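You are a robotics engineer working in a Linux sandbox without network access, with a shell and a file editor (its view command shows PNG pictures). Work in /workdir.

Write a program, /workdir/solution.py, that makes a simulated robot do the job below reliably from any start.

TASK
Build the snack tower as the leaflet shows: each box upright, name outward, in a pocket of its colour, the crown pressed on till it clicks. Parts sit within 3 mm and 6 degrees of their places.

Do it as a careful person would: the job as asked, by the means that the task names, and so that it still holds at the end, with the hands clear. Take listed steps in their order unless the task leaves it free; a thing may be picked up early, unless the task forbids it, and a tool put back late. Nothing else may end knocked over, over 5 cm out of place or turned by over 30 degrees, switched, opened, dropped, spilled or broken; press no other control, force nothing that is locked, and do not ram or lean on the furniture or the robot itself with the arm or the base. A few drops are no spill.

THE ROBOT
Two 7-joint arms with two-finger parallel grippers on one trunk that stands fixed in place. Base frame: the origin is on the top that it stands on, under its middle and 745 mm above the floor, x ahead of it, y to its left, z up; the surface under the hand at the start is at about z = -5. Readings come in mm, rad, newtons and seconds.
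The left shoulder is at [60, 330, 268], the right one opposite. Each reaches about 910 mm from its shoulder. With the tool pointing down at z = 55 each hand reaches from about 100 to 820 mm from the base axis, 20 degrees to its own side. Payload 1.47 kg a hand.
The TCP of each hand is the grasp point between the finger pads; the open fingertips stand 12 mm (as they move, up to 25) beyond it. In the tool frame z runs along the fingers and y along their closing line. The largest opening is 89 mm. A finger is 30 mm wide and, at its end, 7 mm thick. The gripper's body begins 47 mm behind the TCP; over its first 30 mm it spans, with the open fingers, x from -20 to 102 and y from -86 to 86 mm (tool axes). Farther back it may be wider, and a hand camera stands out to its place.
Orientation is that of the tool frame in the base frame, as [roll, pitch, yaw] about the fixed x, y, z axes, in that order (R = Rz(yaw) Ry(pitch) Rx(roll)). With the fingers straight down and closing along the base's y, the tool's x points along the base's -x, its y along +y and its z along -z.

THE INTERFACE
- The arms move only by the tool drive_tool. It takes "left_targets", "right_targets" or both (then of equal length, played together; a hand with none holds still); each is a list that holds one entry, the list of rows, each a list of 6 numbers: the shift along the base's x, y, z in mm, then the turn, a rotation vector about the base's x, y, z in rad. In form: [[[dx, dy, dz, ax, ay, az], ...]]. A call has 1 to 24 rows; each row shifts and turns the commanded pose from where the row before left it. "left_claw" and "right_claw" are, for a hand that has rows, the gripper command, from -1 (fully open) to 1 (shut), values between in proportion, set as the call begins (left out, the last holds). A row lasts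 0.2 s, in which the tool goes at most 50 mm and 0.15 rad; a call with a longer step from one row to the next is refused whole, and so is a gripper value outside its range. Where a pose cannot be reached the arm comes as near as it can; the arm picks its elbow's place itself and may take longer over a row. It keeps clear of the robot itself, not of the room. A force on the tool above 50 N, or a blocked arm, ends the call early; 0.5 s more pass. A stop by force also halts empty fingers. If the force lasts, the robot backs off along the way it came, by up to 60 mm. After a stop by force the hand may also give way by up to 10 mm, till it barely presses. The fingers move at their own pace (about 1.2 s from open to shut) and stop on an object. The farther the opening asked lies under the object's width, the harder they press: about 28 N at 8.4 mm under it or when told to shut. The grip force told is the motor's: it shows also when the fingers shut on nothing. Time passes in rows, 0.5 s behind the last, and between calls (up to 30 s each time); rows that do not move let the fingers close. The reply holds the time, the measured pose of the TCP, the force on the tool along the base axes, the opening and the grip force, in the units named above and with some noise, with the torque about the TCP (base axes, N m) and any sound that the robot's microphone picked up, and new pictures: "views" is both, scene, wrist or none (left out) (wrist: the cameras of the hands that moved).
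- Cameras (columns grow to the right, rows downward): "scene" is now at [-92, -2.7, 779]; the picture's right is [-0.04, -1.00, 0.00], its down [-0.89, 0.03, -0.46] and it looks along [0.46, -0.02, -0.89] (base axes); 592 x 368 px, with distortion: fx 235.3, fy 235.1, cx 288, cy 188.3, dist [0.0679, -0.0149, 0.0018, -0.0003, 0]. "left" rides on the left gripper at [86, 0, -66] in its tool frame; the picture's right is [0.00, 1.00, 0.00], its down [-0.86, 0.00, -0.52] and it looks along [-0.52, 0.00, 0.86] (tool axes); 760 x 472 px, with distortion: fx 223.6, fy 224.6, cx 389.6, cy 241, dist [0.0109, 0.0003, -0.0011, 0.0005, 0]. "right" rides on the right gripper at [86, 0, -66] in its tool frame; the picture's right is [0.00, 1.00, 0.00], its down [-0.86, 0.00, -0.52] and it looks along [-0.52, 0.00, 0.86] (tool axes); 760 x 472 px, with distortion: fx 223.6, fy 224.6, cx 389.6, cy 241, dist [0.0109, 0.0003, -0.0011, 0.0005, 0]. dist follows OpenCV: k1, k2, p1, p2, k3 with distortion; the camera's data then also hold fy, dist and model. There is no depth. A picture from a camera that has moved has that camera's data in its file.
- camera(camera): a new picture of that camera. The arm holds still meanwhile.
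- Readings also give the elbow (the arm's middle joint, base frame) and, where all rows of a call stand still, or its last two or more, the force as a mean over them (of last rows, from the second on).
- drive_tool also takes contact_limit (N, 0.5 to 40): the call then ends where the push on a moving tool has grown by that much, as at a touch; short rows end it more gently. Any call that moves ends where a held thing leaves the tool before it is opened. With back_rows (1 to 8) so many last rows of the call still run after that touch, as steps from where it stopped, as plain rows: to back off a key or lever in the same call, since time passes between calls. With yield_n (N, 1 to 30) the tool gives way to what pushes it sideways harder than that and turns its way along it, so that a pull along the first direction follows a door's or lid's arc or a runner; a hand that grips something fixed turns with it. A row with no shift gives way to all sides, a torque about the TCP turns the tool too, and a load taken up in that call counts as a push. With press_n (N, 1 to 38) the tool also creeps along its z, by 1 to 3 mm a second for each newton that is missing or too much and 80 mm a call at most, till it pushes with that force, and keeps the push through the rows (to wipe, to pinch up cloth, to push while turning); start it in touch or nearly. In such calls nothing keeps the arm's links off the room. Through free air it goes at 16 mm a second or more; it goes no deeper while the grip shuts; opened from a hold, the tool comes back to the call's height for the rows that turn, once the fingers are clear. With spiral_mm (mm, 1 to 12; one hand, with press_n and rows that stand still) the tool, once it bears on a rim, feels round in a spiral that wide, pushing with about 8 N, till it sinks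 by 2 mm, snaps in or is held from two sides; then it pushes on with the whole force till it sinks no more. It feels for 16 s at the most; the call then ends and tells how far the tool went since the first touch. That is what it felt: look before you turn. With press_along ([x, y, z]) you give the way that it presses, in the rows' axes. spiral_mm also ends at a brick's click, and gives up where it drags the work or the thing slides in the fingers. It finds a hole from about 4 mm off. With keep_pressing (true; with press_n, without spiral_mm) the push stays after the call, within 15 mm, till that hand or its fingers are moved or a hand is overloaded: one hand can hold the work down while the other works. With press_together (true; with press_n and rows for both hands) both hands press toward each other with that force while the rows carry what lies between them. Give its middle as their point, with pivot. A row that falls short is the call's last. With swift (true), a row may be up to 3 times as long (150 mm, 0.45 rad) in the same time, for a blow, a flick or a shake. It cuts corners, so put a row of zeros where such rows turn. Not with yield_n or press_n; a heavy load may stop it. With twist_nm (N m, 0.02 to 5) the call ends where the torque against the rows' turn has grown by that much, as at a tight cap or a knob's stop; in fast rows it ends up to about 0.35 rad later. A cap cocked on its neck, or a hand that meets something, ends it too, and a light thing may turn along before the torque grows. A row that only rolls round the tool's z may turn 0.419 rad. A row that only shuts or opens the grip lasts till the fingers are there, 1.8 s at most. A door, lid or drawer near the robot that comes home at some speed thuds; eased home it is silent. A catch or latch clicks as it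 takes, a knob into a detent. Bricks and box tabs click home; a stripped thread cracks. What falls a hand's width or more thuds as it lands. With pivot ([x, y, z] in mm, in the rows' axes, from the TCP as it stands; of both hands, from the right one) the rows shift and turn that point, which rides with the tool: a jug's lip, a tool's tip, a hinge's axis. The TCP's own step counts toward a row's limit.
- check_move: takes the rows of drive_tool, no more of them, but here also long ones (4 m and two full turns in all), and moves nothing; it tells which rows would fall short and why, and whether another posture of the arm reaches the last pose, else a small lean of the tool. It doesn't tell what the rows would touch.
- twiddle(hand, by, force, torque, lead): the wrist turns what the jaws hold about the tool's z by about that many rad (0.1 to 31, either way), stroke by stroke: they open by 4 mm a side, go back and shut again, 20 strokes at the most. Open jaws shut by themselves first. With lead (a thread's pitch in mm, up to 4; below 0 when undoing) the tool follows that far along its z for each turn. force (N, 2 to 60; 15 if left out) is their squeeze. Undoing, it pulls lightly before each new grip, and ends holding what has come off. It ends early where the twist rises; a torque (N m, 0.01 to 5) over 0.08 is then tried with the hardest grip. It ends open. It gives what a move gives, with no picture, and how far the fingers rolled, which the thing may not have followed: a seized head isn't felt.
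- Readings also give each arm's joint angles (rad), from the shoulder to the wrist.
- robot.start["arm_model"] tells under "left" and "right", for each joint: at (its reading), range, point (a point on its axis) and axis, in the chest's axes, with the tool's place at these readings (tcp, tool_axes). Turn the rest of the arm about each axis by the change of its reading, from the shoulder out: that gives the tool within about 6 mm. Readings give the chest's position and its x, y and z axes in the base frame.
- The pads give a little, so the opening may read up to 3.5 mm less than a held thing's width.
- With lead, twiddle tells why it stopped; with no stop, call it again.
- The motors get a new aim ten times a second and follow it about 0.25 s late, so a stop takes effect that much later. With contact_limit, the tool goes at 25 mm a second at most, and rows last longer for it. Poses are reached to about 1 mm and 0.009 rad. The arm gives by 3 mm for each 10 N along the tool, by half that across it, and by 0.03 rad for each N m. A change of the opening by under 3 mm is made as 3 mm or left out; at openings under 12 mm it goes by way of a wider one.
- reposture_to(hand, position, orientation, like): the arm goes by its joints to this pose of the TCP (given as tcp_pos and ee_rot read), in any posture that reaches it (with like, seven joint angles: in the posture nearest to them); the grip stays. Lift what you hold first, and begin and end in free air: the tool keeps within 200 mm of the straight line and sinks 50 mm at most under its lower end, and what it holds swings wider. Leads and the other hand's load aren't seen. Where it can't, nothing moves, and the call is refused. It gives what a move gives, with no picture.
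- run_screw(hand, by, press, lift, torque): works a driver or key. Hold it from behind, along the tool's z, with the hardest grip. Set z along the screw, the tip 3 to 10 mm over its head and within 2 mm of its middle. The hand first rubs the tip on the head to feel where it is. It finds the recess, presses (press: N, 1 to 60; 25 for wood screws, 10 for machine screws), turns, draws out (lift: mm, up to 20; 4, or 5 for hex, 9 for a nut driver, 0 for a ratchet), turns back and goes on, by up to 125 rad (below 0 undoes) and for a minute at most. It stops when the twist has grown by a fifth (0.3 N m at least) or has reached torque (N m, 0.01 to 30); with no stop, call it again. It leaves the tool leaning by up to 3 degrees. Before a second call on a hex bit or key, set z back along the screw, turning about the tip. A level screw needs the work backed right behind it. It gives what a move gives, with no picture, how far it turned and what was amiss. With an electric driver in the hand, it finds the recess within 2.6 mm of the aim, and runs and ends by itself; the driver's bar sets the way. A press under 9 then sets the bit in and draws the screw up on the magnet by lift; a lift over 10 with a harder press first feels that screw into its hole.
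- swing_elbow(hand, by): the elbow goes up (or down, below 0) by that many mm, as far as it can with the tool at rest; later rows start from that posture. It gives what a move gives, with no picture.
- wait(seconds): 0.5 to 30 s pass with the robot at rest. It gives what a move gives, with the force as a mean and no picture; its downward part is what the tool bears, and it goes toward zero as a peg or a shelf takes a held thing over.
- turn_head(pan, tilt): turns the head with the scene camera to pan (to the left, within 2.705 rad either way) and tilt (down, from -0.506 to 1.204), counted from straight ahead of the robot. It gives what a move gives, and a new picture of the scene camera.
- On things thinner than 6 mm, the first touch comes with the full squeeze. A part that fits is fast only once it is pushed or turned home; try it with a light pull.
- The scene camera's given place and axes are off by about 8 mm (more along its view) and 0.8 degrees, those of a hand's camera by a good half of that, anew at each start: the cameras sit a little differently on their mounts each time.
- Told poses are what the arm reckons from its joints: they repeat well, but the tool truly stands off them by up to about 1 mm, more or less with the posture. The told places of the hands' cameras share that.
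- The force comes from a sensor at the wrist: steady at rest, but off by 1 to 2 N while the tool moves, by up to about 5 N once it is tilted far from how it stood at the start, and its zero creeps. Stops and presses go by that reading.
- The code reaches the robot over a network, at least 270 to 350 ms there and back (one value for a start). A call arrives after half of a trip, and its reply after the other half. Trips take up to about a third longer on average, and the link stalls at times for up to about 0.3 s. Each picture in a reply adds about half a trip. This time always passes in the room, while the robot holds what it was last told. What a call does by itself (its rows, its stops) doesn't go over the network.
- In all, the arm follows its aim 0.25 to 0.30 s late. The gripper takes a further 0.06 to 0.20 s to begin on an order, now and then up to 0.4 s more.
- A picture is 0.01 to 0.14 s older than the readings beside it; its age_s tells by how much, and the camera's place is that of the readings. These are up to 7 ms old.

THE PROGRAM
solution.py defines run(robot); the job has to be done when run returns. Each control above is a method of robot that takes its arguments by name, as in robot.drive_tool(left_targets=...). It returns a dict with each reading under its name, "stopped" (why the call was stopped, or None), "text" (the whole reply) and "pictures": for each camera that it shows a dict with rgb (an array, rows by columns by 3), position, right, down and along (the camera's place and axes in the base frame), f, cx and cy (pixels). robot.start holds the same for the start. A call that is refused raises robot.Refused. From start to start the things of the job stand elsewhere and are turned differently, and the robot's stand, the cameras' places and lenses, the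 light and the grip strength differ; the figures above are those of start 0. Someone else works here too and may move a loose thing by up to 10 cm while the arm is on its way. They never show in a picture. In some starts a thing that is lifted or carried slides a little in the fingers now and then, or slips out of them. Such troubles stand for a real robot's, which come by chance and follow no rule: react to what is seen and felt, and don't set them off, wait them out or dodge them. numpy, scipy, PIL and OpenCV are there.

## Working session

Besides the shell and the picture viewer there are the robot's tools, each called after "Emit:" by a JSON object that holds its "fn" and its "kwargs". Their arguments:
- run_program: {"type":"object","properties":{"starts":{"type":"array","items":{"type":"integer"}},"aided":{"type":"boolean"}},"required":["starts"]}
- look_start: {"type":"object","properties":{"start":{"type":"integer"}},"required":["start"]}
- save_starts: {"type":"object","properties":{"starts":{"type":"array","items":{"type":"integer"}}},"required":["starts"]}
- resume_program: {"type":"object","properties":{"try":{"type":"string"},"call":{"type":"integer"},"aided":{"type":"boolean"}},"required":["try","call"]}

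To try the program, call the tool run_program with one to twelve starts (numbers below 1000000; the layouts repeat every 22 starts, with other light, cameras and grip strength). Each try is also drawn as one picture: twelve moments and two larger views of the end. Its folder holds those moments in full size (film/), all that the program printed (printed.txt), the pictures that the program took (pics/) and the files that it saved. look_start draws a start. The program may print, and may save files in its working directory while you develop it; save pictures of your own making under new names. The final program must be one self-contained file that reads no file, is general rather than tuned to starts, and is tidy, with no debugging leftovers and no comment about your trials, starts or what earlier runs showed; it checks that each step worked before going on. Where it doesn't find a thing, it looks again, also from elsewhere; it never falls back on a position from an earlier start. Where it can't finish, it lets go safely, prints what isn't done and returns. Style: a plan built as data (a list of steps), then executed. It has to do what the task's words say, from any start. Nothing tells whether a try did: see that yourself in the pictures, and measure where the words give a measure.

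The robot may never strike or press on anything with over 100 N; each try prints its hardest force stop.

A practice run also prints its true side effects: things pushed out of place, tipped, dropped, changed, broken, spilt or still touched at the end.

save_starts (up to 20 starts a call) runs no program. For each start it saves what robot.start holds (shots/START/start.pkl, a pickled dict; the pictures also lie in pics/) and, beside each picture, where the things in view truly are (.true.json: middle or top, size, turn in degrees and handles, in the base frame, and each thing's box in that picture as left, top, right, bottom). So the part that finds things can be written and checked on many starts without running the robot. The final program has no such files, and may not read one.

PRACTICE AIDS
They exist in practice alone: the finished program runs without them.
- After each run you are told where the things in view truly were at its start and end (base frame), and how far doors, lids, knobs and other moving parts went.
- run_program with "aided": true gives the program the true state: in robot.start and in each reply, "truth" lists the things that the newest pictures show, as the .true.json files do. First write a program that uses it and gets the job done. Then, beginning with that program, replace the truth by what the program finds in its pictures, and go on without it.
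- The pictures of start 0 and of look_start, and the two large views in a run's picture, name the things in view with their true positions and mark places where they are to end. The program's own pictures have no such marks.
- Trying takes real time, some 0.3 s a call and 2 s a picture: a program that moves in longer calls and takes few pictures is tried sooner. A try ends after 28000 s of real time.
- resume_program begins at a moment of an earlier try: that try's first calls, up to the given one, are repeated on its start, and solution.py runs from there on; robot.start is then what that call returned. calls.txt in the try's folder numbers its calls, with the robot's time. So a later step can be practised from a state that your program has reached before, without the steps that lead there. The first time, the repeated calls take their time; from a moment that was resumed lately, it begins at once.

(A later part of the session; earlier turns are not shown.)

View /tmp/a.png

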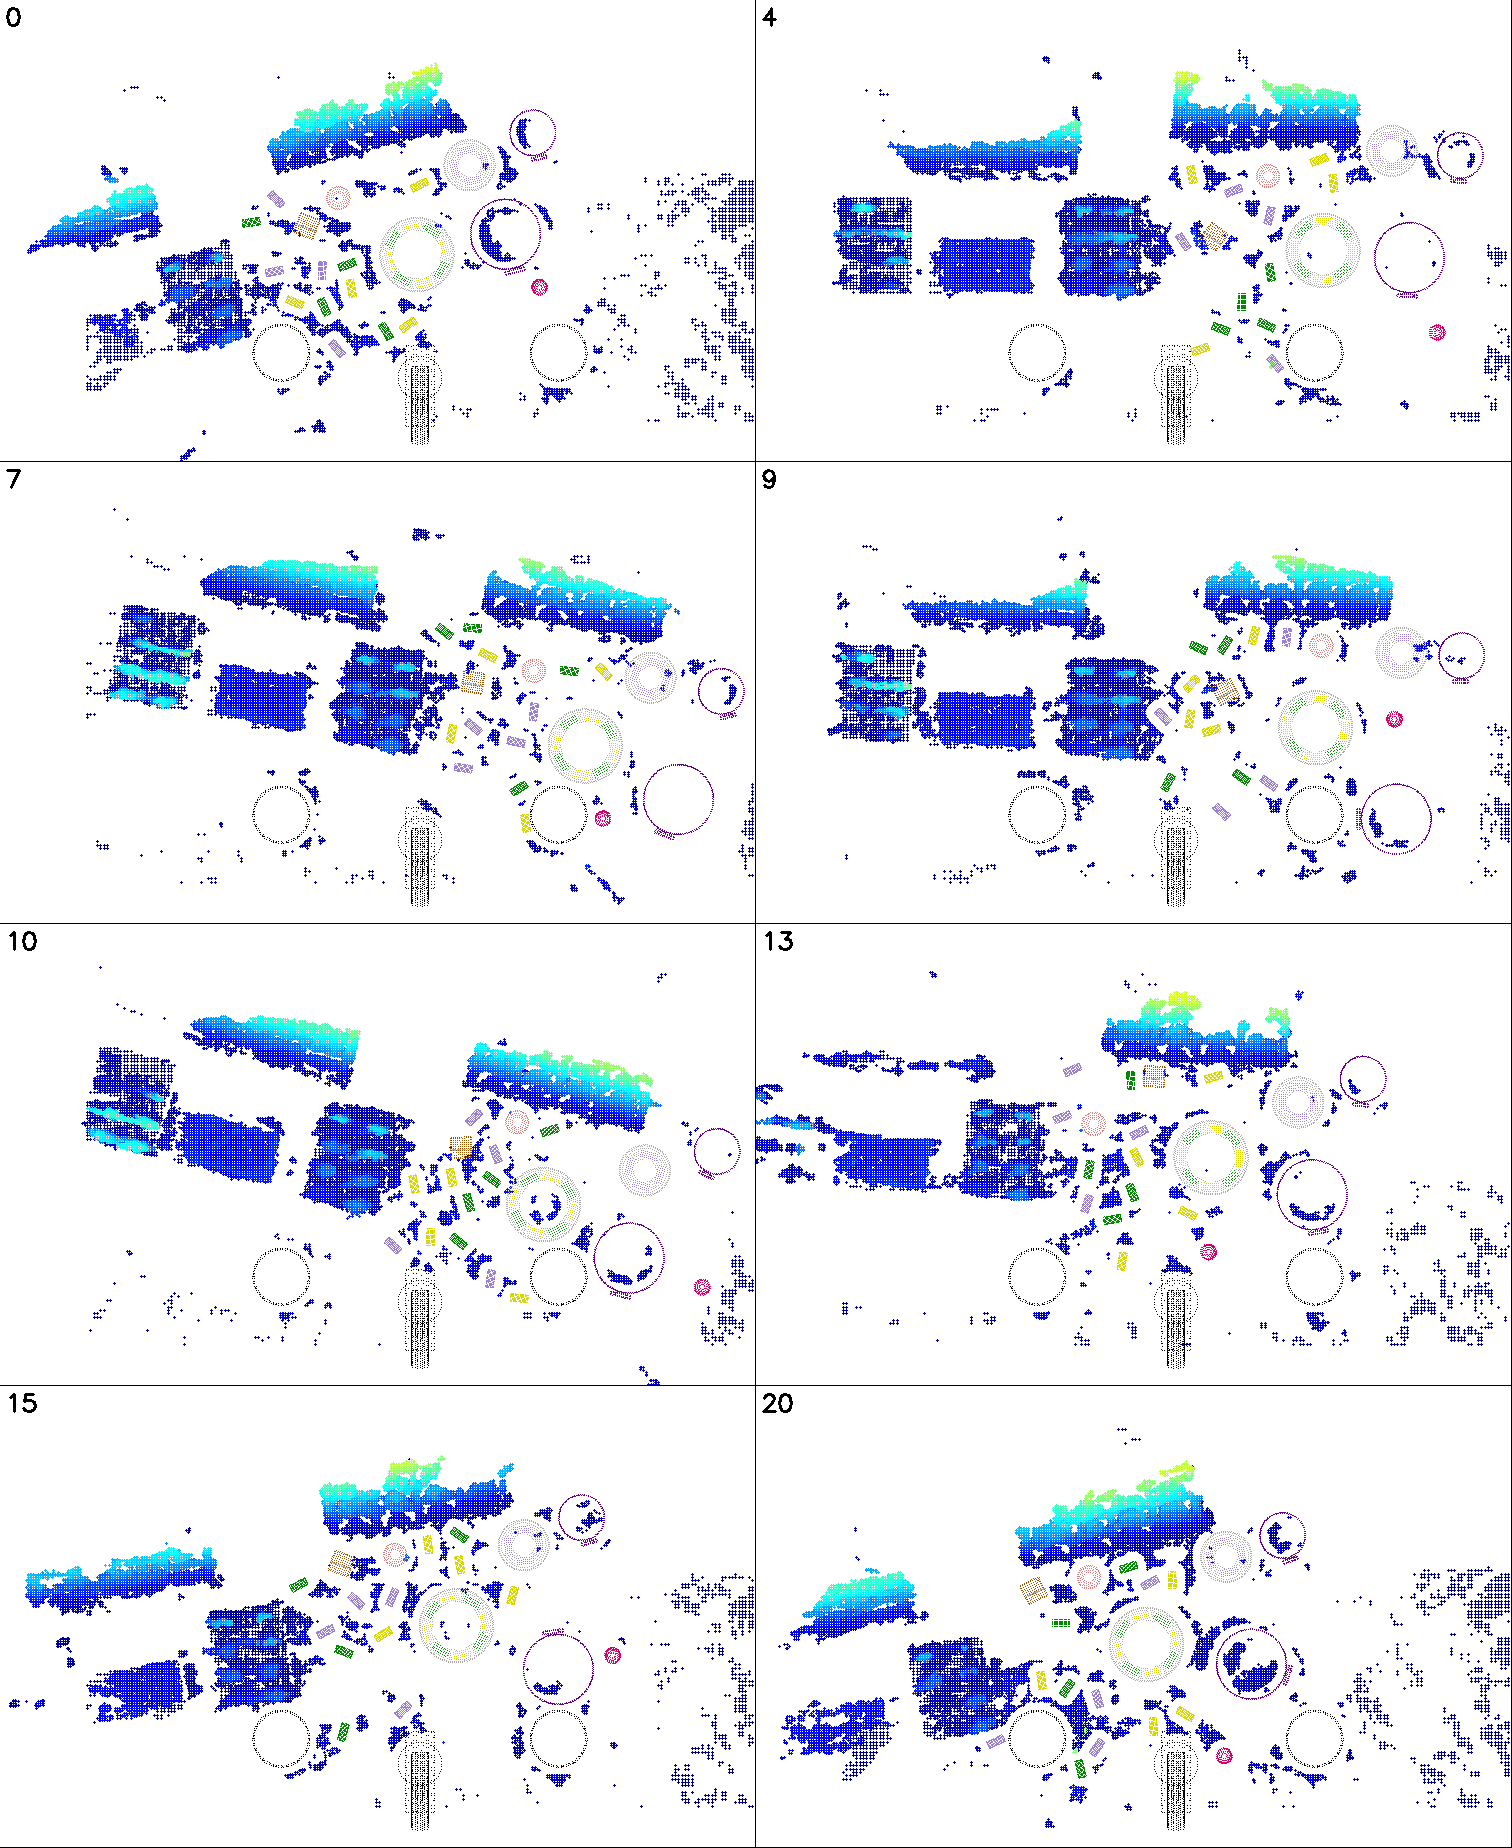

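```bash
cd /workdir && cat build.sh && wc -l src/* && ls runs dev
```

```text
#!/bin/bash
cd /workdir; cat src/*.py > dev/sol.py
if [ "$1" = final ]; then cp dev/sol.py solution.py; elif [ -n "$1" ]; then cat dev/sol.py "$@" > solution.py; fi
   16 src/00_head.py
   75 src/10_math.py
  241 src/20_shapes.py
   99 src/25_kinematics.py
  208 src/30_views.py
   56 src/35_calib.py
   75 src/37_colour.py
   33 src/40_kinds.py
   37 src/48_stereo.py
  159 src/50_scene.py
  999 total
dev:
c0.pkl
cal.pkl
cal2.pkl
cam.py
d.py
ex.py
explib.py
faces.pkl
ik0.py
kin.py
m1.py
m2.py
m3.py
m4.py
m5.py
meas.py
mont.py
sol.py
surv
t1.py
t10.py
t2.py
t3.py
t4.py
t5.py
t6.py
t7.py
t8.py
t9.py

runs:
003_start3
004_start0
005_start0
006_start7
007_start7
008_start0
009_start0
010_start7
011_start0
011_start1
011_start10
011_start11
011_start2
011_start3
011_start4
011_start5
011_start6
011_start8
011_start9
012_start12
012_start13
012_start14
012_start15
012_start16
012_start17
012_start18
012_start19
012_start20
012_start21
013_start0
```

```bash
cd /workdir && cat src/00_head.py src/10_math.py src/20_shapes.py
```

```text
"""Builds the snack tower of the leaflet with the two arms and their hand cameras.

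The job is the list PLAN.  For each step the part is found in the pictures, a grip is chosen
that works both where it stands and where it belongs, and the result is checked by sight.
Lengths are in mm, angles in rad and poses are 4x4 matrices.  A part's own frame has its
origin under its middle, z up and its front (name, bow, sign) towards -y.
"""
from collections import namedtuple
from copy import copy
from functools import cached_property, lru_cache

import cv2
import numpy as np
from scipy.spatial import cKDTree
from scipy.spatial.transform import Rotation


# ---------------------------------------------------------------- geometry

X, Y, Z = np.eye(3)
DEG = np.pi / 180
CHANCE = np.random.default_rng(0)
inverse = np.linalg.inv


def length(vectors):
    return np.linalg.norm(vectors, axis=-1)


def unit(vectors):
    return vectors / np.maximum(length(vectors), 1e-9)[..., None]


def turn(axis, angle):
    """Rotation matrices about axis 0, 1 or 2."""
    angle = np.asarray(angle, float)
    i, j = (axis + 1) % 3, (axis + 2) % 3
    matrix = np.zeros(angle.shape + (3, 3))
    matrix[..., axis, axis] = 1
    matrix[..., i, i] = matrix[..., j, j] = np.cos(angle)
    matrix[..., j, i] = np.sin(angle)
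    matrix[..., i, j] = -matrix[..., j, i]
    return matrix


def frame(shift=(0, 0, 0), rotation=np.eye(3)):
    shift = np.asarray(shift, float)
    pose = np.zeros(np.broadcast_shapes(shift.shape[:-1], rotation.shape[:-2]) + (4, 4))
    pose[..., :3, :3], pose[..., :3, 3], pose[..., 3, 3] = rotation, shift, 1
    return pose


def spin(angle):
    return frame(rotation=turn(2, angle))


def rotated(pose, vectors):
    return vectors @ np.swapaxes(pose[..., :3, :3], -1, -2)


def carried(pose, points):
    return rotated(pose, np.atleast_2d(points)) + pose[..., None, :3, 3]


def nudged(pose, twist):
    """The pose shifted by twist[:3] and turned by twist[3:] about its origin, in outer axes."""
    twist = np.array(twist, float)
    rotation = Rotation.from_rotvec(twist[..., 3:]).as_matrix()
    return frame(pose[:3, 3] + twist[..., :3], rotation @ pose[:3, :3])


def twist_between(start, end):
    rotation = Rotation.from_matrix(end[:3, :3] @ start[:3, :3].T)
    return np.r_[end[:3, 3] - start[:3, 3], rotation.as_rotvec()]


def apart(first, second):
    """Distance and angle between two poses."""
    twist = twist_between(first, second)
    return length(twist[:3]), length(twist[3:])


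def spread(span, pitch):
    """Evenly spaced fractions of a span, about one pitch apart."""
    count = max(1, round(span / pitch))
    return (np.arange(count) + 0.5) / count


def lattice(*axes):
    return np.stack(np.meshgrid(*axes, indexing="ij"), -1).reshape(-1, len(axes))


# ---------------------------------------------------------------- shapes of the parts

(UNSEEN, PALE, OTHER, YELLOW, GREEN, LILAC, VIOLET, PINK, MAGENTA, WOOD, GLARE,
 GOLD, LABEL, BARE, ANY) = range(15)


class Shape:
    """A rigid thing as coloured patches, edges and the solids that hide what is behind it.

    A patch is its middle, its area vector and its colour.  An edge point is its place, its
    direction and, for the outline of a round surface, the normal of that surface.
    """

    def __init__(self, pitch=5):
        self.pitch = pitch
        self.patches, self.edges = np.zeros((0, 7)), np.zeros((0, 9))
        self.blocks, self.rounds = [], []

    def add_patches(self, points, areas, colour):
        areas = np.broadcast_to(areas, points.shape)
        self.patches = np.r_[self.patches, np.c_[points, areas, np.full(len(points), colour)]]

    def line(self, start, end, pitch=4):
        start, way = np.asarray(start, float), np.subtract(end, start)
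        points = start + (0.08 + 0.84 * spread(length(way), pitch))[:, None] * way
        self.edges = np.r_[self.edges, np.c_[points, 0 * points + unit(way), 0 * points]]

    def circle(self, radius, height):
        axes = turn(2, 2 * np.pi * spread(10 * np.sqrt(radius), 1))
        points = radius * axes[..., 0] + height * Z
        self.edges = np.r_[self.edges, np.c_[points, axes[..., 1], 0 * points]]

    def rectangle(self, middle, u, v, pitch=4):
        corners = middle + np.array([u + v, v - u, -u - v, u - v])
        for k in range(4):
            self.line(corners[k - 1], corners[k], pitch)

    def face(self, middle, u, v, colour):
        """A flat patchwork with half sides u and v that faces along u x v."""
        steps = 2 * lattice(*(spread(2 * length(half), self.pitch) for half in (u, v))) - 1
        self.add_patches(middle + steps @ [u, v], 4 * np.cross(u, v) / len(steps), colour)

    def block(self, low, high, colour, edged=True):
        middle, half = np.add(low, high) / 2, np.diag(np.subtract(high, low) / 2)
        self.blocks.append((low, high))
        for k in range(3):
            u, v, w = half[k - 2], half[k - 1], half[k]
            self.face(middle + w, u, v, colour)
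            self.face(middle - w, v, u, colour)
            for corner in (u + v, v - u, -u - v, u - v) if edged else ():
                self.line(middle + corner - w, middle + corner + w)

    def lathe(self, profile, colour):
        """A surface of revolution; its profile (radius, height) runs from foot to top."""
        for (r0, z0), (r1, z1) in zip(profile, profile[1:]):
            fractions = spread(np.hypot(r1 - r0, z1 - z0), self.pitch)
            for fraction in fractions:
                radius, height = r0 + fraction * (r1 - r0), z0 + fraction * (z1 - z0)
                out = turn(2, 2 * np.pi * spread(2 * np.pi * radius, self.pitch))[..., 0]
                share = 2 * np.pi * radius / len(out) / len(fractions)
                self.add_patches(radius * out + height * Z,
                                 share * ((z1 - z0) * out - (r1 - r0) * Z), colour)

    def rod(self, radius, foot, top, colour):
        self.lathe([(radius, foot), (radius, top)], colour)
        self.rounds.append((radius, foot, top, False))
        out = turn(2, 2 * np.pi * spread(72, 1))[..., 0]
        for height in foot + (top - foot) * spread(top - foot, self.pitch):
            self.edges = np.r_[self.edges, np.c_[radius * out + height * Z, 0 * out + Z, out]]

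    @cached_property
    def points(self):
        return self.patches[self.patches[:, 6] != BARE, :3]

    def hides(self, points, eye, grown):
        """Which points the solids, grown by so much, hide from the eye (all in own frame)."""
        rays = eye - points + 1e-7
        hidden = np.zeros(len(points), bool)
        for low, high in self.blocks:
            a, b = (np.subtract(low, grown) - points) / rays, (np.add(high, grown) - points) / rays
            near, far = np.minimum(a, b).max(1), np.maximum(a, b).min(1)
            hidden |= np.maximum(near, 0) < np.minimum(far, 1)
        flat = (rays[:, :2] ** 2).sum(1)
        nearest = -(points[:, :2] * rays[:, :2]).sum(1) / flat
        for radius, foot, top, hollow in self.rounds:
            radius = radius if hollow else radius + grown
            square = nearest ** 2 - ((points[:, :2] ** 2).sum(1) - radius ** 2) / flat
            half = np.sqrt(np.maximum(square, 0))
            a, b = ((level - points[:, 2]) / rays[:, 2] for level in (foot - grown, top + grown))
            near, far = np.minimum(a, b).clip(0, 1), np.maximum(a, b).clip(0, 1)
            if hollow:
                hit = np.any([(near < t) & (t < far) for t in (nearest - half, nearest + half)], 0)
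            else:
                hit = np.maximum(near, nearest - half) < np.minimum(far, nearest + half)
            hidden |= hit & (square > 0)
        return hidden


def add_pockets(shape, colours, radius, floor, top):
    for k, colour in enumerate(colours):
        along, inward, _ = turn(2, 2 * np.pi * k / len(colours)).T
        middle = -radius * inward
        offsets = shape.patches[:, :3] - middle
        inside = (abs(offsets @ along) < 23) & (abs(offsets @ inward) < 11)
        shape.patches[inside, 6] = ANY
        shape.rectangle(middle + top * Z, 22.4 * along, 10.4 * inward, 6)
        shape.face(middle + floor * Z, 22 * along, 10 * inward, colour)


def base_shape():
    shape = Shape()
    shape.lathe([(95, 0), (95, 14), (88.5, 14)], GOLD)
    shape.lathe([(88.5, 14), (88.5, 30), (55.4, 30)], PALE)
    shape.lathe([(50, 14), (12, 14)], GOLD)
    shape.block((-7, -7, 14), (7, 7, 28), ANY, edged=False)
    add_pockets(shape, (YELLOW, GREEN) * 4, 68, 14, 30)
    shape.circle(88.5, 30)
    shape.circle(55.4, 30)
    shape.rounds.append((88.5, 0, 30, False))
    return shape


def drum_shape():
    shape = Shape()
    shape.lathe([(10, 0), (28, 0)], PINK)
    shape.rod(28, 0, 79, PINK)
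    shape.lathe([(28, 79), (10, 79)], PINK)
    shape.block((-7, -7, 79), (7, 7, 92.3), ANY)
    shape.rectangle(92.3 * Z, 7 * X, 7 * Y, 2)
    shape.circle(28, 79)
    shape.circle(28, 0.5)
    return shape


def tier_shape():
    shape = Shape()
    shape.lathe([(12, 0), (61, 0), (61, 6)], GOLD)
    shape.lathe([(61, 6), (61, 19.7), (24.7, 19.7)], PALE)
    shape.lathe([(24, 6), (13, 6)], GOLD)
    shape.rod(12, 15, 72, ANY)
    shape.lathe([(12, 72), (4, 72), (4, 82)], ANY)
    add_pockets(shape, (LILAC,) * 4, 37, 6, 19.7)
    for radius, height in ((61, 19.7), (24.7, 19.7), (12, 72)):
        shape.circle(radius, height)
    shape.rounds.append((61, 0, 19.7, False))
    return shape


def box_shape(colour, height):
    """A snack box: two biscuits and a stripe in front, a label and a bar code behind."""
    shape = Shape(pitch=3)
    shape.block((-21, -9, 0), (21, 9, height), colour)
    x, y, z = shape.patches[:, :3].T
    for half, low, high in ((16.5, 0.45, 0.95), (15, 0.1, 0.36)):
        shape.patches[(y > 8.9) & (abs(x) < half) & (z > low * height) & (z < high * height),
                      6] = LABEL
        shape.rectangle(9 * Y + (low + high) / 2 * height * Z, half * X,
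                        (high - low) / 2 * height * Z, 8)
    shape.patches[(y < -8.9) & (np.hypot(abs(x) - 9.3, z - 0.54 * height) < 6.7), 6] = WOOD
    for level in (0.35, 0.39):
        shape.line((-21, -9, level * height), (21, -9, level * height), 6)
    return shape


def hoop_shape(radius, top, bow):
    """A band with a fan of loops, the bow, which reaches so far from its knot."""
    shape, inner = Shape(), radius - 2
    shape.lathe([(radius, 2), (radius, top), (inner, top), (inner, 2)], VIOLET)
    for ring in ((radius, top), (inner, top), (radius, 2), (inner, 2)):
        shape.circle(*ring)
    shape.rounds.append((radius - 1, 2, top, True))
    for half, low, high in ((0.95, 0.3, 1.05), (0.55, 1.05, 1.35)):
        shape.block((-half * bow, -radius - 11, low * bow), (half * bow, -radius - 2, high * bow),
                    VIOLET, edged=False)
    return shape


def crown_shape():
    shape = Shape()
    shape.lathe([(5, 0), (14, 0)], MAGENTA)
    shape.lathe([(14, 0), (17.5, 6), (19.3, 14), (18, 22), (14, 28.6), (3.2, 30.7)], MAGENTA)
    for ring in ((3.2, 30.7), (14, 28.6)):
        shape.circle(*ring)
    shape.rounds += [(18, 5, 22, False), (14, 0, 28.6, False)]
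    return shape


def holder_shape():
    shape = Shape()
    shape.block((-25, -25, 0), (25, 25, 12), WOOD)
    shape.block((-4.5, -4.5, 12), (4.5, 4.5, 32), ANY, edged=False)
    shape.lathe([(52, 0), (44, 0)], BARE)
    return shape


def topper_shape():
    """A stick, its tip at the origin, with a sign of twelve lobes in front of it."""
    shape = Shape(pitch=3)
    shape.rod(2, 0, 75, ANY)
    for height in (0, 75):
        shape.circle(2, height)
    centre = 69.5 * Z - 2.5 * Y
    disc = lattice(np.arange(-26, 27, 4), [0], np.arange(-26, 27, 4))
    shape.add_patches(centre + disc[length(disc) < 24], -16 * Y, MAGENTA)
    shape.add_patches(centre + disc[length(disc) < 27], 16 * Y, PALE)
    for lobe in 2 * np.pi * spread(12, 1):
        axes = turn(1, lobe + np.array([-0.7, 0, 0.7]))
        for radius in (6.8, 4.8):
            points = centre + 20.7 * turn(1, lobe)[:, 0] + radius * axes[..., 0]
            shape.edges = np.r_[shape.edges, np.c_[points, axes[..., 2], 0 * points]]
    for wide, high in ((24, 11), (19, 19), (11, 24)):
        shape.blocks.append((centre - (wide, 0.8, high), centre + (wide, 0.8, high)))
    return shape


def tip_reach(gap):
    """How far the fingertips stand beyond the TCP."""
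    return np.interp(gap, (0, 15, 30, 45, 60, 75, 89), (25, 25.6, 25.3, 24, 21.6, 17.6, 12))


@lru_cache(maxsize=None)
def hand_shape(gap):
    shape, tip, half = Shape(), tip_reach(gap), gap / 2
    shape.blocks.append(((-30, -54, -160), (27, 54, -47)))
    for side in (-1, 1):
        for inner, outer, back, front in ((0, 7, 10, 0), (0, 13, 50, 10), (-8, 30, 70, 44),
                                          (0, 52, 95, 55)):
            y0, y1 = sorted((side * (half + inner), side * (half + outer)))
            shape.blocks.append(((-15, y0, tip - back), (15, y1, tip - front)))
    return shape


def fingertip_shape():
    """The inner outlines of the wide open fingers, as their own camera sees them."""
    shape = Shape()
    for y in (-44.5, 44.5):
        shape.line((-14.5, y, -20), (-14.5, y, 8), 2)
        shape.line((-12, y, 10.3), (12, y, 10.3), 2)
    return shape
```

```bash
cd /workdir && cat src/25_kinematics.py src/30_views.py
```

```text
# ---------------------------------------------------------------- the robot's build

SIDES = ("left", "right")
SHOULDERS = {"left": np.array([60.0, 330, 268]), "right": np.array([60.0, -330, 268])}
SIGNS = {"left": np.array([-1, 1, -1, 1, -1, 1, -1]), "right": np.ones(7)}
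UPPER_ARM, FOREARM, WRIST = np.array([[52.5, 0, 293], [-77.5, 0, 342.5], [-76, 0, 246.8]])
JOINT_RANGE = np.array([[-2.9, -1.95, -2.9, 0.55, -2.9, -1.55, -2.9],
                        [2.9, 2.0, 2.9, 3.08, 2.9, 3.0, 2.9]])
DOWN = turn(1, np.pi)


def arm_at(side, joints):
    """The tool's pose and the balls (x, y, z, radius) that fill the arm, for joint angles."""
    q = np.moveaxis(joints * SIGNS[side], -1, 0)
    upper = frame(SHOULDERS[side], turn(2, q[0]) @ turn(1, q[1]) @ turn(2, q[2]))
    fore = upper @ frame(UPPER_ARM, turn(1, q[3]))
    wrist = fore @ frame(FOREARM, turn(2, q[4]) @ turn(1, q[5]))
    centres = np.concatenate([
        carried(upper, [(0, 0, 0), (0, 0, 75), (0, 0, 150), (20, 0, 225), UPPER_ARM]),
        carried(fore, [(-65, 0, 60), (-77, 0, 130), (-77, 0, 200), (-77, 0, 270), FOREARM]),
        carried(wrist, [(-76, 0, 0), (-76, 0, 55)])], -2)
    radii = np.broadcast_to([75, 70, 65, 70, 75, 65, 55, 62, 68, 65, 55, 45], centres.shape[:-1])
    return wrist @ frame(WRIST, turn(2, q[6] - np.pi)), np.append(centres, radii[..., None], -1)


def joints_for(side, tool, near=None):
    """Joint angles for a tool pose: elbow up, or nearest to those given; None if out of reach."""
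    q7 = np.linspace(-2.89, 2.89, 290) if near is None else (
        near[6] * SIGNS[side][6] + np.linspace(-0.7, 0.7, 141))
    wrist = tool[:3, :3] @ turn(2, np.pi - q7)
    span = tool[:3, 3] - wrist @ WRIST - SHOULDERS[side]
    a, b = length(UPPER_ARM), length(FOREARM)
    bend = np.arctan2(UPPER_ARM[0], UPPER_ARM[2]) - np.arctan2(FOREARM[0], FOREARM[2])
    with np.errstate(invalid="ignore", divide="ignore"):
        q4 = np.arccos((length(span) ** 2 - a * a - b * b) / (2 * a * b)) + bend
        in_fore, in_wrist = turn(1, -q4) @ UPPER_ARM + FOREARM, np.einsum("nji,nj->ni", wrist, span)
        q5 = np.arcsin(-in_wrist[:, 1] / in_fore[:, 0])
        q6 = (np.arctan2(in_fore[:, 0] * np.cos(q5), in_fore[:, 2])
              - np.arctan2(in_wrist[:, 0], in_wrist[:, 2]) + np.pi) % (2 * np.pi) - np.pi
        upper = wrist @ turn(1, -q6) @ turn(2, -q5) @ turn(1, -q4)
        sign = np.where(upper[:, 2, 0] > 0, -1, 1)
        q = np.c_[np.arctan2(sign * upper[:, 1, 2], sign * upper[:, 0, 2]),
                  sign * np.arccos(upper[:, 2, 2]),
                  np.arctan2(sign * upper[:, 2, 1], -sign * upper[:, 2, 0]), q4, q5, q6, q7]
        q = q[((q > JOINT_RANGE[0]) & (q < JOINT_RANGE[1])).all(1)] * SIGNS[side]
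    if not len(q):
        return None
    strain = q[:, 2] ** 2 + 2 * q[:, 4] ** 2 if near is None else length(q - near)
    return q[strain.argmin()]


@lru_cache(maxsize=None)
def hand_balls(gap):
    """Balls (x, y, z, radius) that fill the hand at an opening, in the tool's frame."""
    tip, half = tip_reach(gap), gap / 2
    joint = np.array([0, half + 12, tip - 47])
    knuckle = np.array([0, np.interp(gap, (0, 45, 89), (44, 65, 79)),
                        np.interp(gap, (0, 45, 89), (-43, -51, -68))])
    jaw = [(lattice((-11.5, -4, 4, 11.5), [half + 3.5], [tip - 3.5]), 3.7),
           (lattice((-9, 0, 9), [half + 6.5], tip - np.array([15, 24, 33, 42])), 6.7),
           (joint + np.linspace(0, 1, 5)[:, None] * (knuckle - joint), 9.5)]
    parts = jaw + [(centres * (1, -1, 1), radius) for centres, radius in jaw] + [
        (lattice((-12, 10), (-41, -20, 0, 20, 41), [-59]), 13),
        (lattice([0], (-24, 0, 24), (-82, -110)), 31), (lattice([0], (-14, 14), (-138, -165)), 40),
        (np.array([(-40, 0, -90), (-40, 0, -108), (87, 0, -80)]), 21),
        (np.array([(60, 0, -102)]), 12)]
    return np.concatenate([np.c_[centres, np.full(len(centres), radius)] for centres, radius in parts])


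def carried_balls(pose, balls):
    centres = carried(pose, balls[:, :3])
    return np.append(centres, np.broadcast_to(balls[:, 3:], centres.shape[:-1] + (1,)), -1)


def ball_skins(balls):
    """Points all over the balls."""
    heights = 2 * spread(120, 1) - 1
    ways = turn(2, 2.4 * np.arange(120))[..., 0] * np.sqrt(1 - heights ** 2)[:, None]
    return (balls[:, None, :3] + balls[:, None, 3:] * (ways + heights[:, None] * Z)).reshape(-1, 3)


def trunk_points():
    """Points on the parts of the robot that never move: the arms' columns and the head's stand."""
    column, stand = Shape(pitch=6), Shape(pitch=6)
    column.lathe([(64, 0), (64, 20), (68, 50), (68, 260)], ANY)
    stand.lathe([(52, 0), (52, 90)], ANY)
    stand.block((-115, -35, 82), (78, 35, 108), ANY)
    stand.block((-42, -20, 108), (28, 20, 800), ANY)
    points = stand.patches[:, :3] - 0.17 * np.maximum(stand.patches[:, 2:3] - 108, 0) * X
    return np.concatenate([points] + [column.patches[:, :3] + shoulder * (1, 1, 0)
                                      for shoulder in SHOULDERS.values()])


TRUNK_POINTS = trunk_points()
TRUNK_BALLS = np.r_[lattice([60], (-330, 330), np.arange(0, 250, 40), [52]),
                    lattice([0], [0], (20, 60), [48]), lattice((-80, -30, 10, 50), [0], [95], [32]),
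                    [(10 - 0.17 * z, 0, z, 26) for z in range(130, 500, 35)]]


# ---------------------------------------------------------------- pictures

HUES = {WOOD: (24, 45, 0.18), YELLOW: (45, 85, 0.22), GREEN: (85, 175, 0.07),
        LILAC: (245, 280, 0.1), VIOLET: (280, 306, 0.1), PINK: (325, 378, 0.085),
        MAGENTA: (306, 340, 0.19)}


class Lens:
    """What is learnt about one hand camera: how it sits on its mount and what white looks like."""

    def __init__(self):
        self.error = np.zeros(6)
        self.mount = np.eye(4)
        self.white = np.ones(3, np.float32)

    def shift(self, step):
        self.error = self.error + step
        self.mount = nudged(np.eye(4), self.error)

    def balance(self, views):
        colours = np.concatenate([cv2.blur(view.rgb, (3, 3))[::4, ::4].reshape(-1, 3)
                                  for view in views]).astype(np.float32)
        colours = colours[(colours.max(1) < 248) & (colours.min(1) > 0.45 * np.percentile(colours, 90))]
        self.white = np.median(colours / colours[:, 1:2], 0)


class View:
    """One picture of a hand camera, with the hand and the arms as they stood."""

    def __init__(self, picture, lens, tool, gap, balls):
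        axes = np.array([picture[name] for name in ("right", "down", "along")], float).T
        self.told = frame(picture["position"], Rotation.from_matrix(axes).as_matrix())
        self.focal = np.array([picture["f"], picture.get("fy", picture["f"])], float)
        self.centre = np.array([picture["cx"], picture["cy"]]) - 0.5
        self.distortion = np.array(picture.get("dist", np.zeros(5)), float)
        self.rgb = np.ascontiguousarray(picture["rgb"], np.uint8)
        self.size = np.array(self.rgb.shape[1::-1])
        self.lens, self.tool, self.hand, self.balls = lens, tool, hand_shape(round(gap)), balls

    @property
    def eye(self):
        return self.told @ self.lens.mount

    def project(self, points):
        """Pixels and depths of points."""
        eye = self.eye
        local = (points - eye[:3, 3]) @ eye[:3, :3]
        depth = np.maximum(local[..., 2], 1e-3)
        x, y = (local[..., 0] / depth).clip(-3, 3), (local[..., 1] / depth).clip(-3, 3)
        k1, k2, p1, p2, k3 = self.distortion
        square = np.minimum(x * x + y * y, 5)
        scale = 1 + square * (k1 + square * (k2 + square * k3)) + 2 * (p1 * y + p2 * x)
        bent = np.stack([x * scale + p2 * square, y * scale + p1 * square], -1)
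        return bent * self.focal + self.centre, depth

    def shows(self, points, bodies):
        """Which points are in the picture and hidden by neither the robot nor the bodies."""
        pixels, _ = self.project(points)
        shown = ((pixels > 6) & (pixels < self.size - 7)).all(1)
        eye = self.eye[:3, 3]
        rays, centres = points - eye, self.balls[:, :3] - eye
        ahead = np.clip(unit(rays) @ centres.T, 0, length(rays)[:, None])
        shown &= ((centres ** 2).sum(1) - 2 * ahead * (unit(rays) @ centres.T) + ahead ** 2
                  > self.balls[:, 3] ** 2).all(1)
        for shape, pose, grown in [(self.hand, self.tool, 0.7)] + bodies:
            if shown.any():
                back = inverse(pose)
                shown[shown] = ~shape.hides(carried(back, points[shown]), carried(back, eye), grown)
        return shown

    @cached_property
    def labels(self):
        """The colour class of each pixel."""
        image = cv2.GaussianBlur(self.rgb.astype(np.float32), (0, 0), 0.8)
        burnt = image > 251
        image /= self.lens.white
        image = np.where(burnt, image.max(2, keepdims=True), image)
        red, green, blue = cv2.split(np.log(image + 8))
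        chroma, hue = cv2.cartToPolar(red - (green + blue) / 2, 0.866 * (green - blue),
                                      angleInDegrees=True)
        labels = np.where(chroma < 0.16, PALE, OTHER).astype(np.uint8)
        for label, (first, last, least) in HUES.items():
            labels[((hue - first) % 360 < last - first) & (chroma > least)] = label
        labels[burnt.any(2) & np.isin(labels, (PALE, OTHER, GREEN))] = GLARE
        columns, rows = self.size // 6
        pixels = lattice(spread(rows, 1), spread(columns, 1))[:, ::-1] * self.size
        rays = np.c_[(pixels - self.centre) / self.focal, np.ones(len(pixels))]
        sinking = np.maximum(-rotated(self.eye, rays)[:, 2], 0.3)
        shown = self.shows(carried(self.eye, rays * (0.8 * self.eye[2, 3] / sinking)[:, None]), [])
        return labels * cv2.resize(shown.reshape(rows, columns).astype(np.uint8), tuple(self.size))

    def read(self, image, points):
        """The values that an image of this view has at points."""
        pixels = (self.project(points)[0] + 0.5).astype(int).clip(0, self.size - 1)
        return image[pixels[..., 1], pixels[..., 0]]

    def blank(self, labels, shape, pose):
        """Marks as unseen the pixels whose colour the shape accounts for."""
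        pixels, depth = self.project(carried(pose, shape.patches[:, :3]))
        inside = ((pixels > 0) & (pixels < self.size - 1)).all(1)
        for colour in set(shape.patches[inside, 6].astype(int)) - {PALE, LABEL, BARE, ANY}:
            own = inside & (shape.patches[:, 6] == colour)
            brush = min(int((shape.pitch / 2 + 2) * self.focal[0] / depth[own].mean()), 20) + 2
            dots = np.rint(pixels[own]).astype(int)
            low, high = np.maximum(dots.min(0) - brush, 0), dots.max(0) + brush + 1
            window = labels[low[1]:high[1], low[0]:high[0]]
            cover = np.zeros_like(window)
            cover[tuple((dots - low).T[::-1])] = 1
            cover = cv2.dilate(cover, np.ones((2 * brush + 1,) * 2, np.uint8))
            window[(cover > 0) & (AGREEMENT[colour, window] > 0)] = UNSEEN


class EdgeSearch:
    """The steps in colour that lie across a shape's edges, near where a pose puts them."""

    def __init__(self, view, shape, pose, reach, bodies):
        eye = view.eye
        points = carried(pose, shape.edges[:, :3])
        ways, normals = rotated(pose, shape.edges[:, 3:6]), rotated(pose, shape.edges[:, 6:])
        sight = unit(points - eye[:3, 3])
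        keep = (abs((sight * normals).sum(1)) <= 0.044 * length(np.cross(sight, ways)))
        keep &= abs((sight * ways).sum(1)) < 0.97
        keep[keep] = view.shows(points[keep], [(shape, pose, -0.7)] + bodies)
        self.points, ways = points[keep], ways[keep]
        self.count = len(ways)
        if not self.count:
            return
        pixels, depth = view.project(self.points)
        motion = view.project(self.points[:, None] + 0.01 * np.eye(3))[0] - pixels[:, None]
        along = unit(np.einsum("ni,nij->nj", ways, motion))
        across = along[:, ::-1] * (-1, 1)
        self.slopes = 100 * np.einsum("nij,nj->ni", motion, across)
        self.half = int(np.clip(reach * view.focal[0] / np.median(depth), 2, 40) * 2) + 4
        offsets = np.arange(-self.half - 2, self.half + 3) / 2
        image, profile = view.rgb.astype(np.float32), 0
        for aside in (-1, 0, 1):
            track = (pixels + aside * along)[:, None] + offsets[:, None] * across[:, None]
            profile += cv2.remap(image, track.astype(np.float32), None, cv2.INTER_CUBIC,
                                 borderMode=cv2.BORDER_REPLICATE) / 3
        profile = cv2.GaussianBlur(profile, (7, 1), 1.1)
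        change = length(profile[:, 2:] - profile[:, :-2])
        before, here, after = change[:, :-2], change[:, 1:-1], change[:, 2:]
        contrast = here / (profile[:, 2:-2].mean(2) + 40)
        self.strength = (here > before) * (here >= after) * ((contrast - 0.02) / 0.06).clip(0, 1)
        self.places = offsets[2:-2] + (after - before) / 4 / np.maximum(
            2 * here - before - after, 1e-3)
        self.pixels, self.across = pixels, across

    def jacobian(self, origin):
        """Pixels across each edge for a twist of the shape about the origin."""
        return np.c_[self.slopes, np.cross(self.points - origin, self.slopes)]

    def votes(self, shifts, blur):
        """How many edge points meet a step, for each row of shifts."""
        bell = np.exp(-0.5 * (np.arange(-12, 13) / 2 / blur) ** 2)
        wide = np.pad(self.strength, ((0, 0), (13, 13)))
        near = (np.lib.stride_tricks.sliding_window_view(wide, 25, 1) * bell).max(2)
        index = np.rint(2 * shifts + self.half + 1).clip(0, near.shape[1] - 1).astype(int)
        return near[np.arange(self.count), index].sum(-1)

    def nearest(self, shift, blur):
        """Place and weight of the likeliest step for each edge point after a shift."""
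        weights = self.strength * np.exp(-0.5 * ((self.places - shift[:, None]) / blur) ** 2)
        best = np.arange(self.count), weights.argmax(1)
        return self.places[best], weights[best]


Fit = namedtuple("Fit", "pose support count")


def fit_edges(views, shape, pose, freedom, bodies=()):
    """The pose that lays the shape's edges on those seen.

    The rows of freedom are the twists by which the pose may well be off.
    """
    freedom = freedom[length(freedom) > 0]
    corners = rotated(pose, shape.edges[::5, :3])[:, None]
    doubt = length(freedom[:, :3] + np.cross(freedom[:, 3:], corners)).max()
    total, support, count = np.zeros(len(freedom)), 0.0, 0
    for reach, scales in ((2.5 * doubt, (1, 0.5, 0.2)), (2, ())):
        now = nudged(pose, total @ freedom)
        searches = [EdgeSearch(view, shape, now, reach, list(bodies)) for view in views]
        searches = [search for search in searches if search.count]
        count = sum(search.count for search in searches)
        if count < 8:
            return Fit(pose, 0.0, count)
        slopes = [search.jacobian(now[:3, 3]) @ freedom.T for search in searches]
        step = 0 * total
        for scale in scales:
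            tries = np.r_[[step], step + scale * CHANCE.normal(size=(700, len(step)))]
            votes = sum(search.votes(tries @ slope.T, np.clip(scale * search.half / 16, 0.7, 2))
                        for search, slope in zip(searches, slopes))
            step = tries[np.argmax(votes / count - 0.006 * (tries ** 2).sum(1))]
        matrix = np.concatenate(slopes)
        for blur in (1.5, 1.2, 1, 0.8, 0.8):
            places, weights = np.concatenate(
                [search.nearest(slope @ step, blur) for search, slope in zip(searches, slopes)], 1)
            weighted = matrix.T * weights
            step = np.linalg.solve(weighted @ matrix + np.eye(len(step)), weighted @ places - total)
        total, support = total + step, weights.mean()
    return Fit(nudged(pose, total @ freedom), support, count)


def loose(sideways, turning, upward=0.0, leaning=0.0):
    """The freedom of a thing that stands: mm sideways and upward, degrees otherwise."""
    return np.diag([sideways, sideways, upward, leaning * DEG, leaning * DEG, turning * DEG])
```

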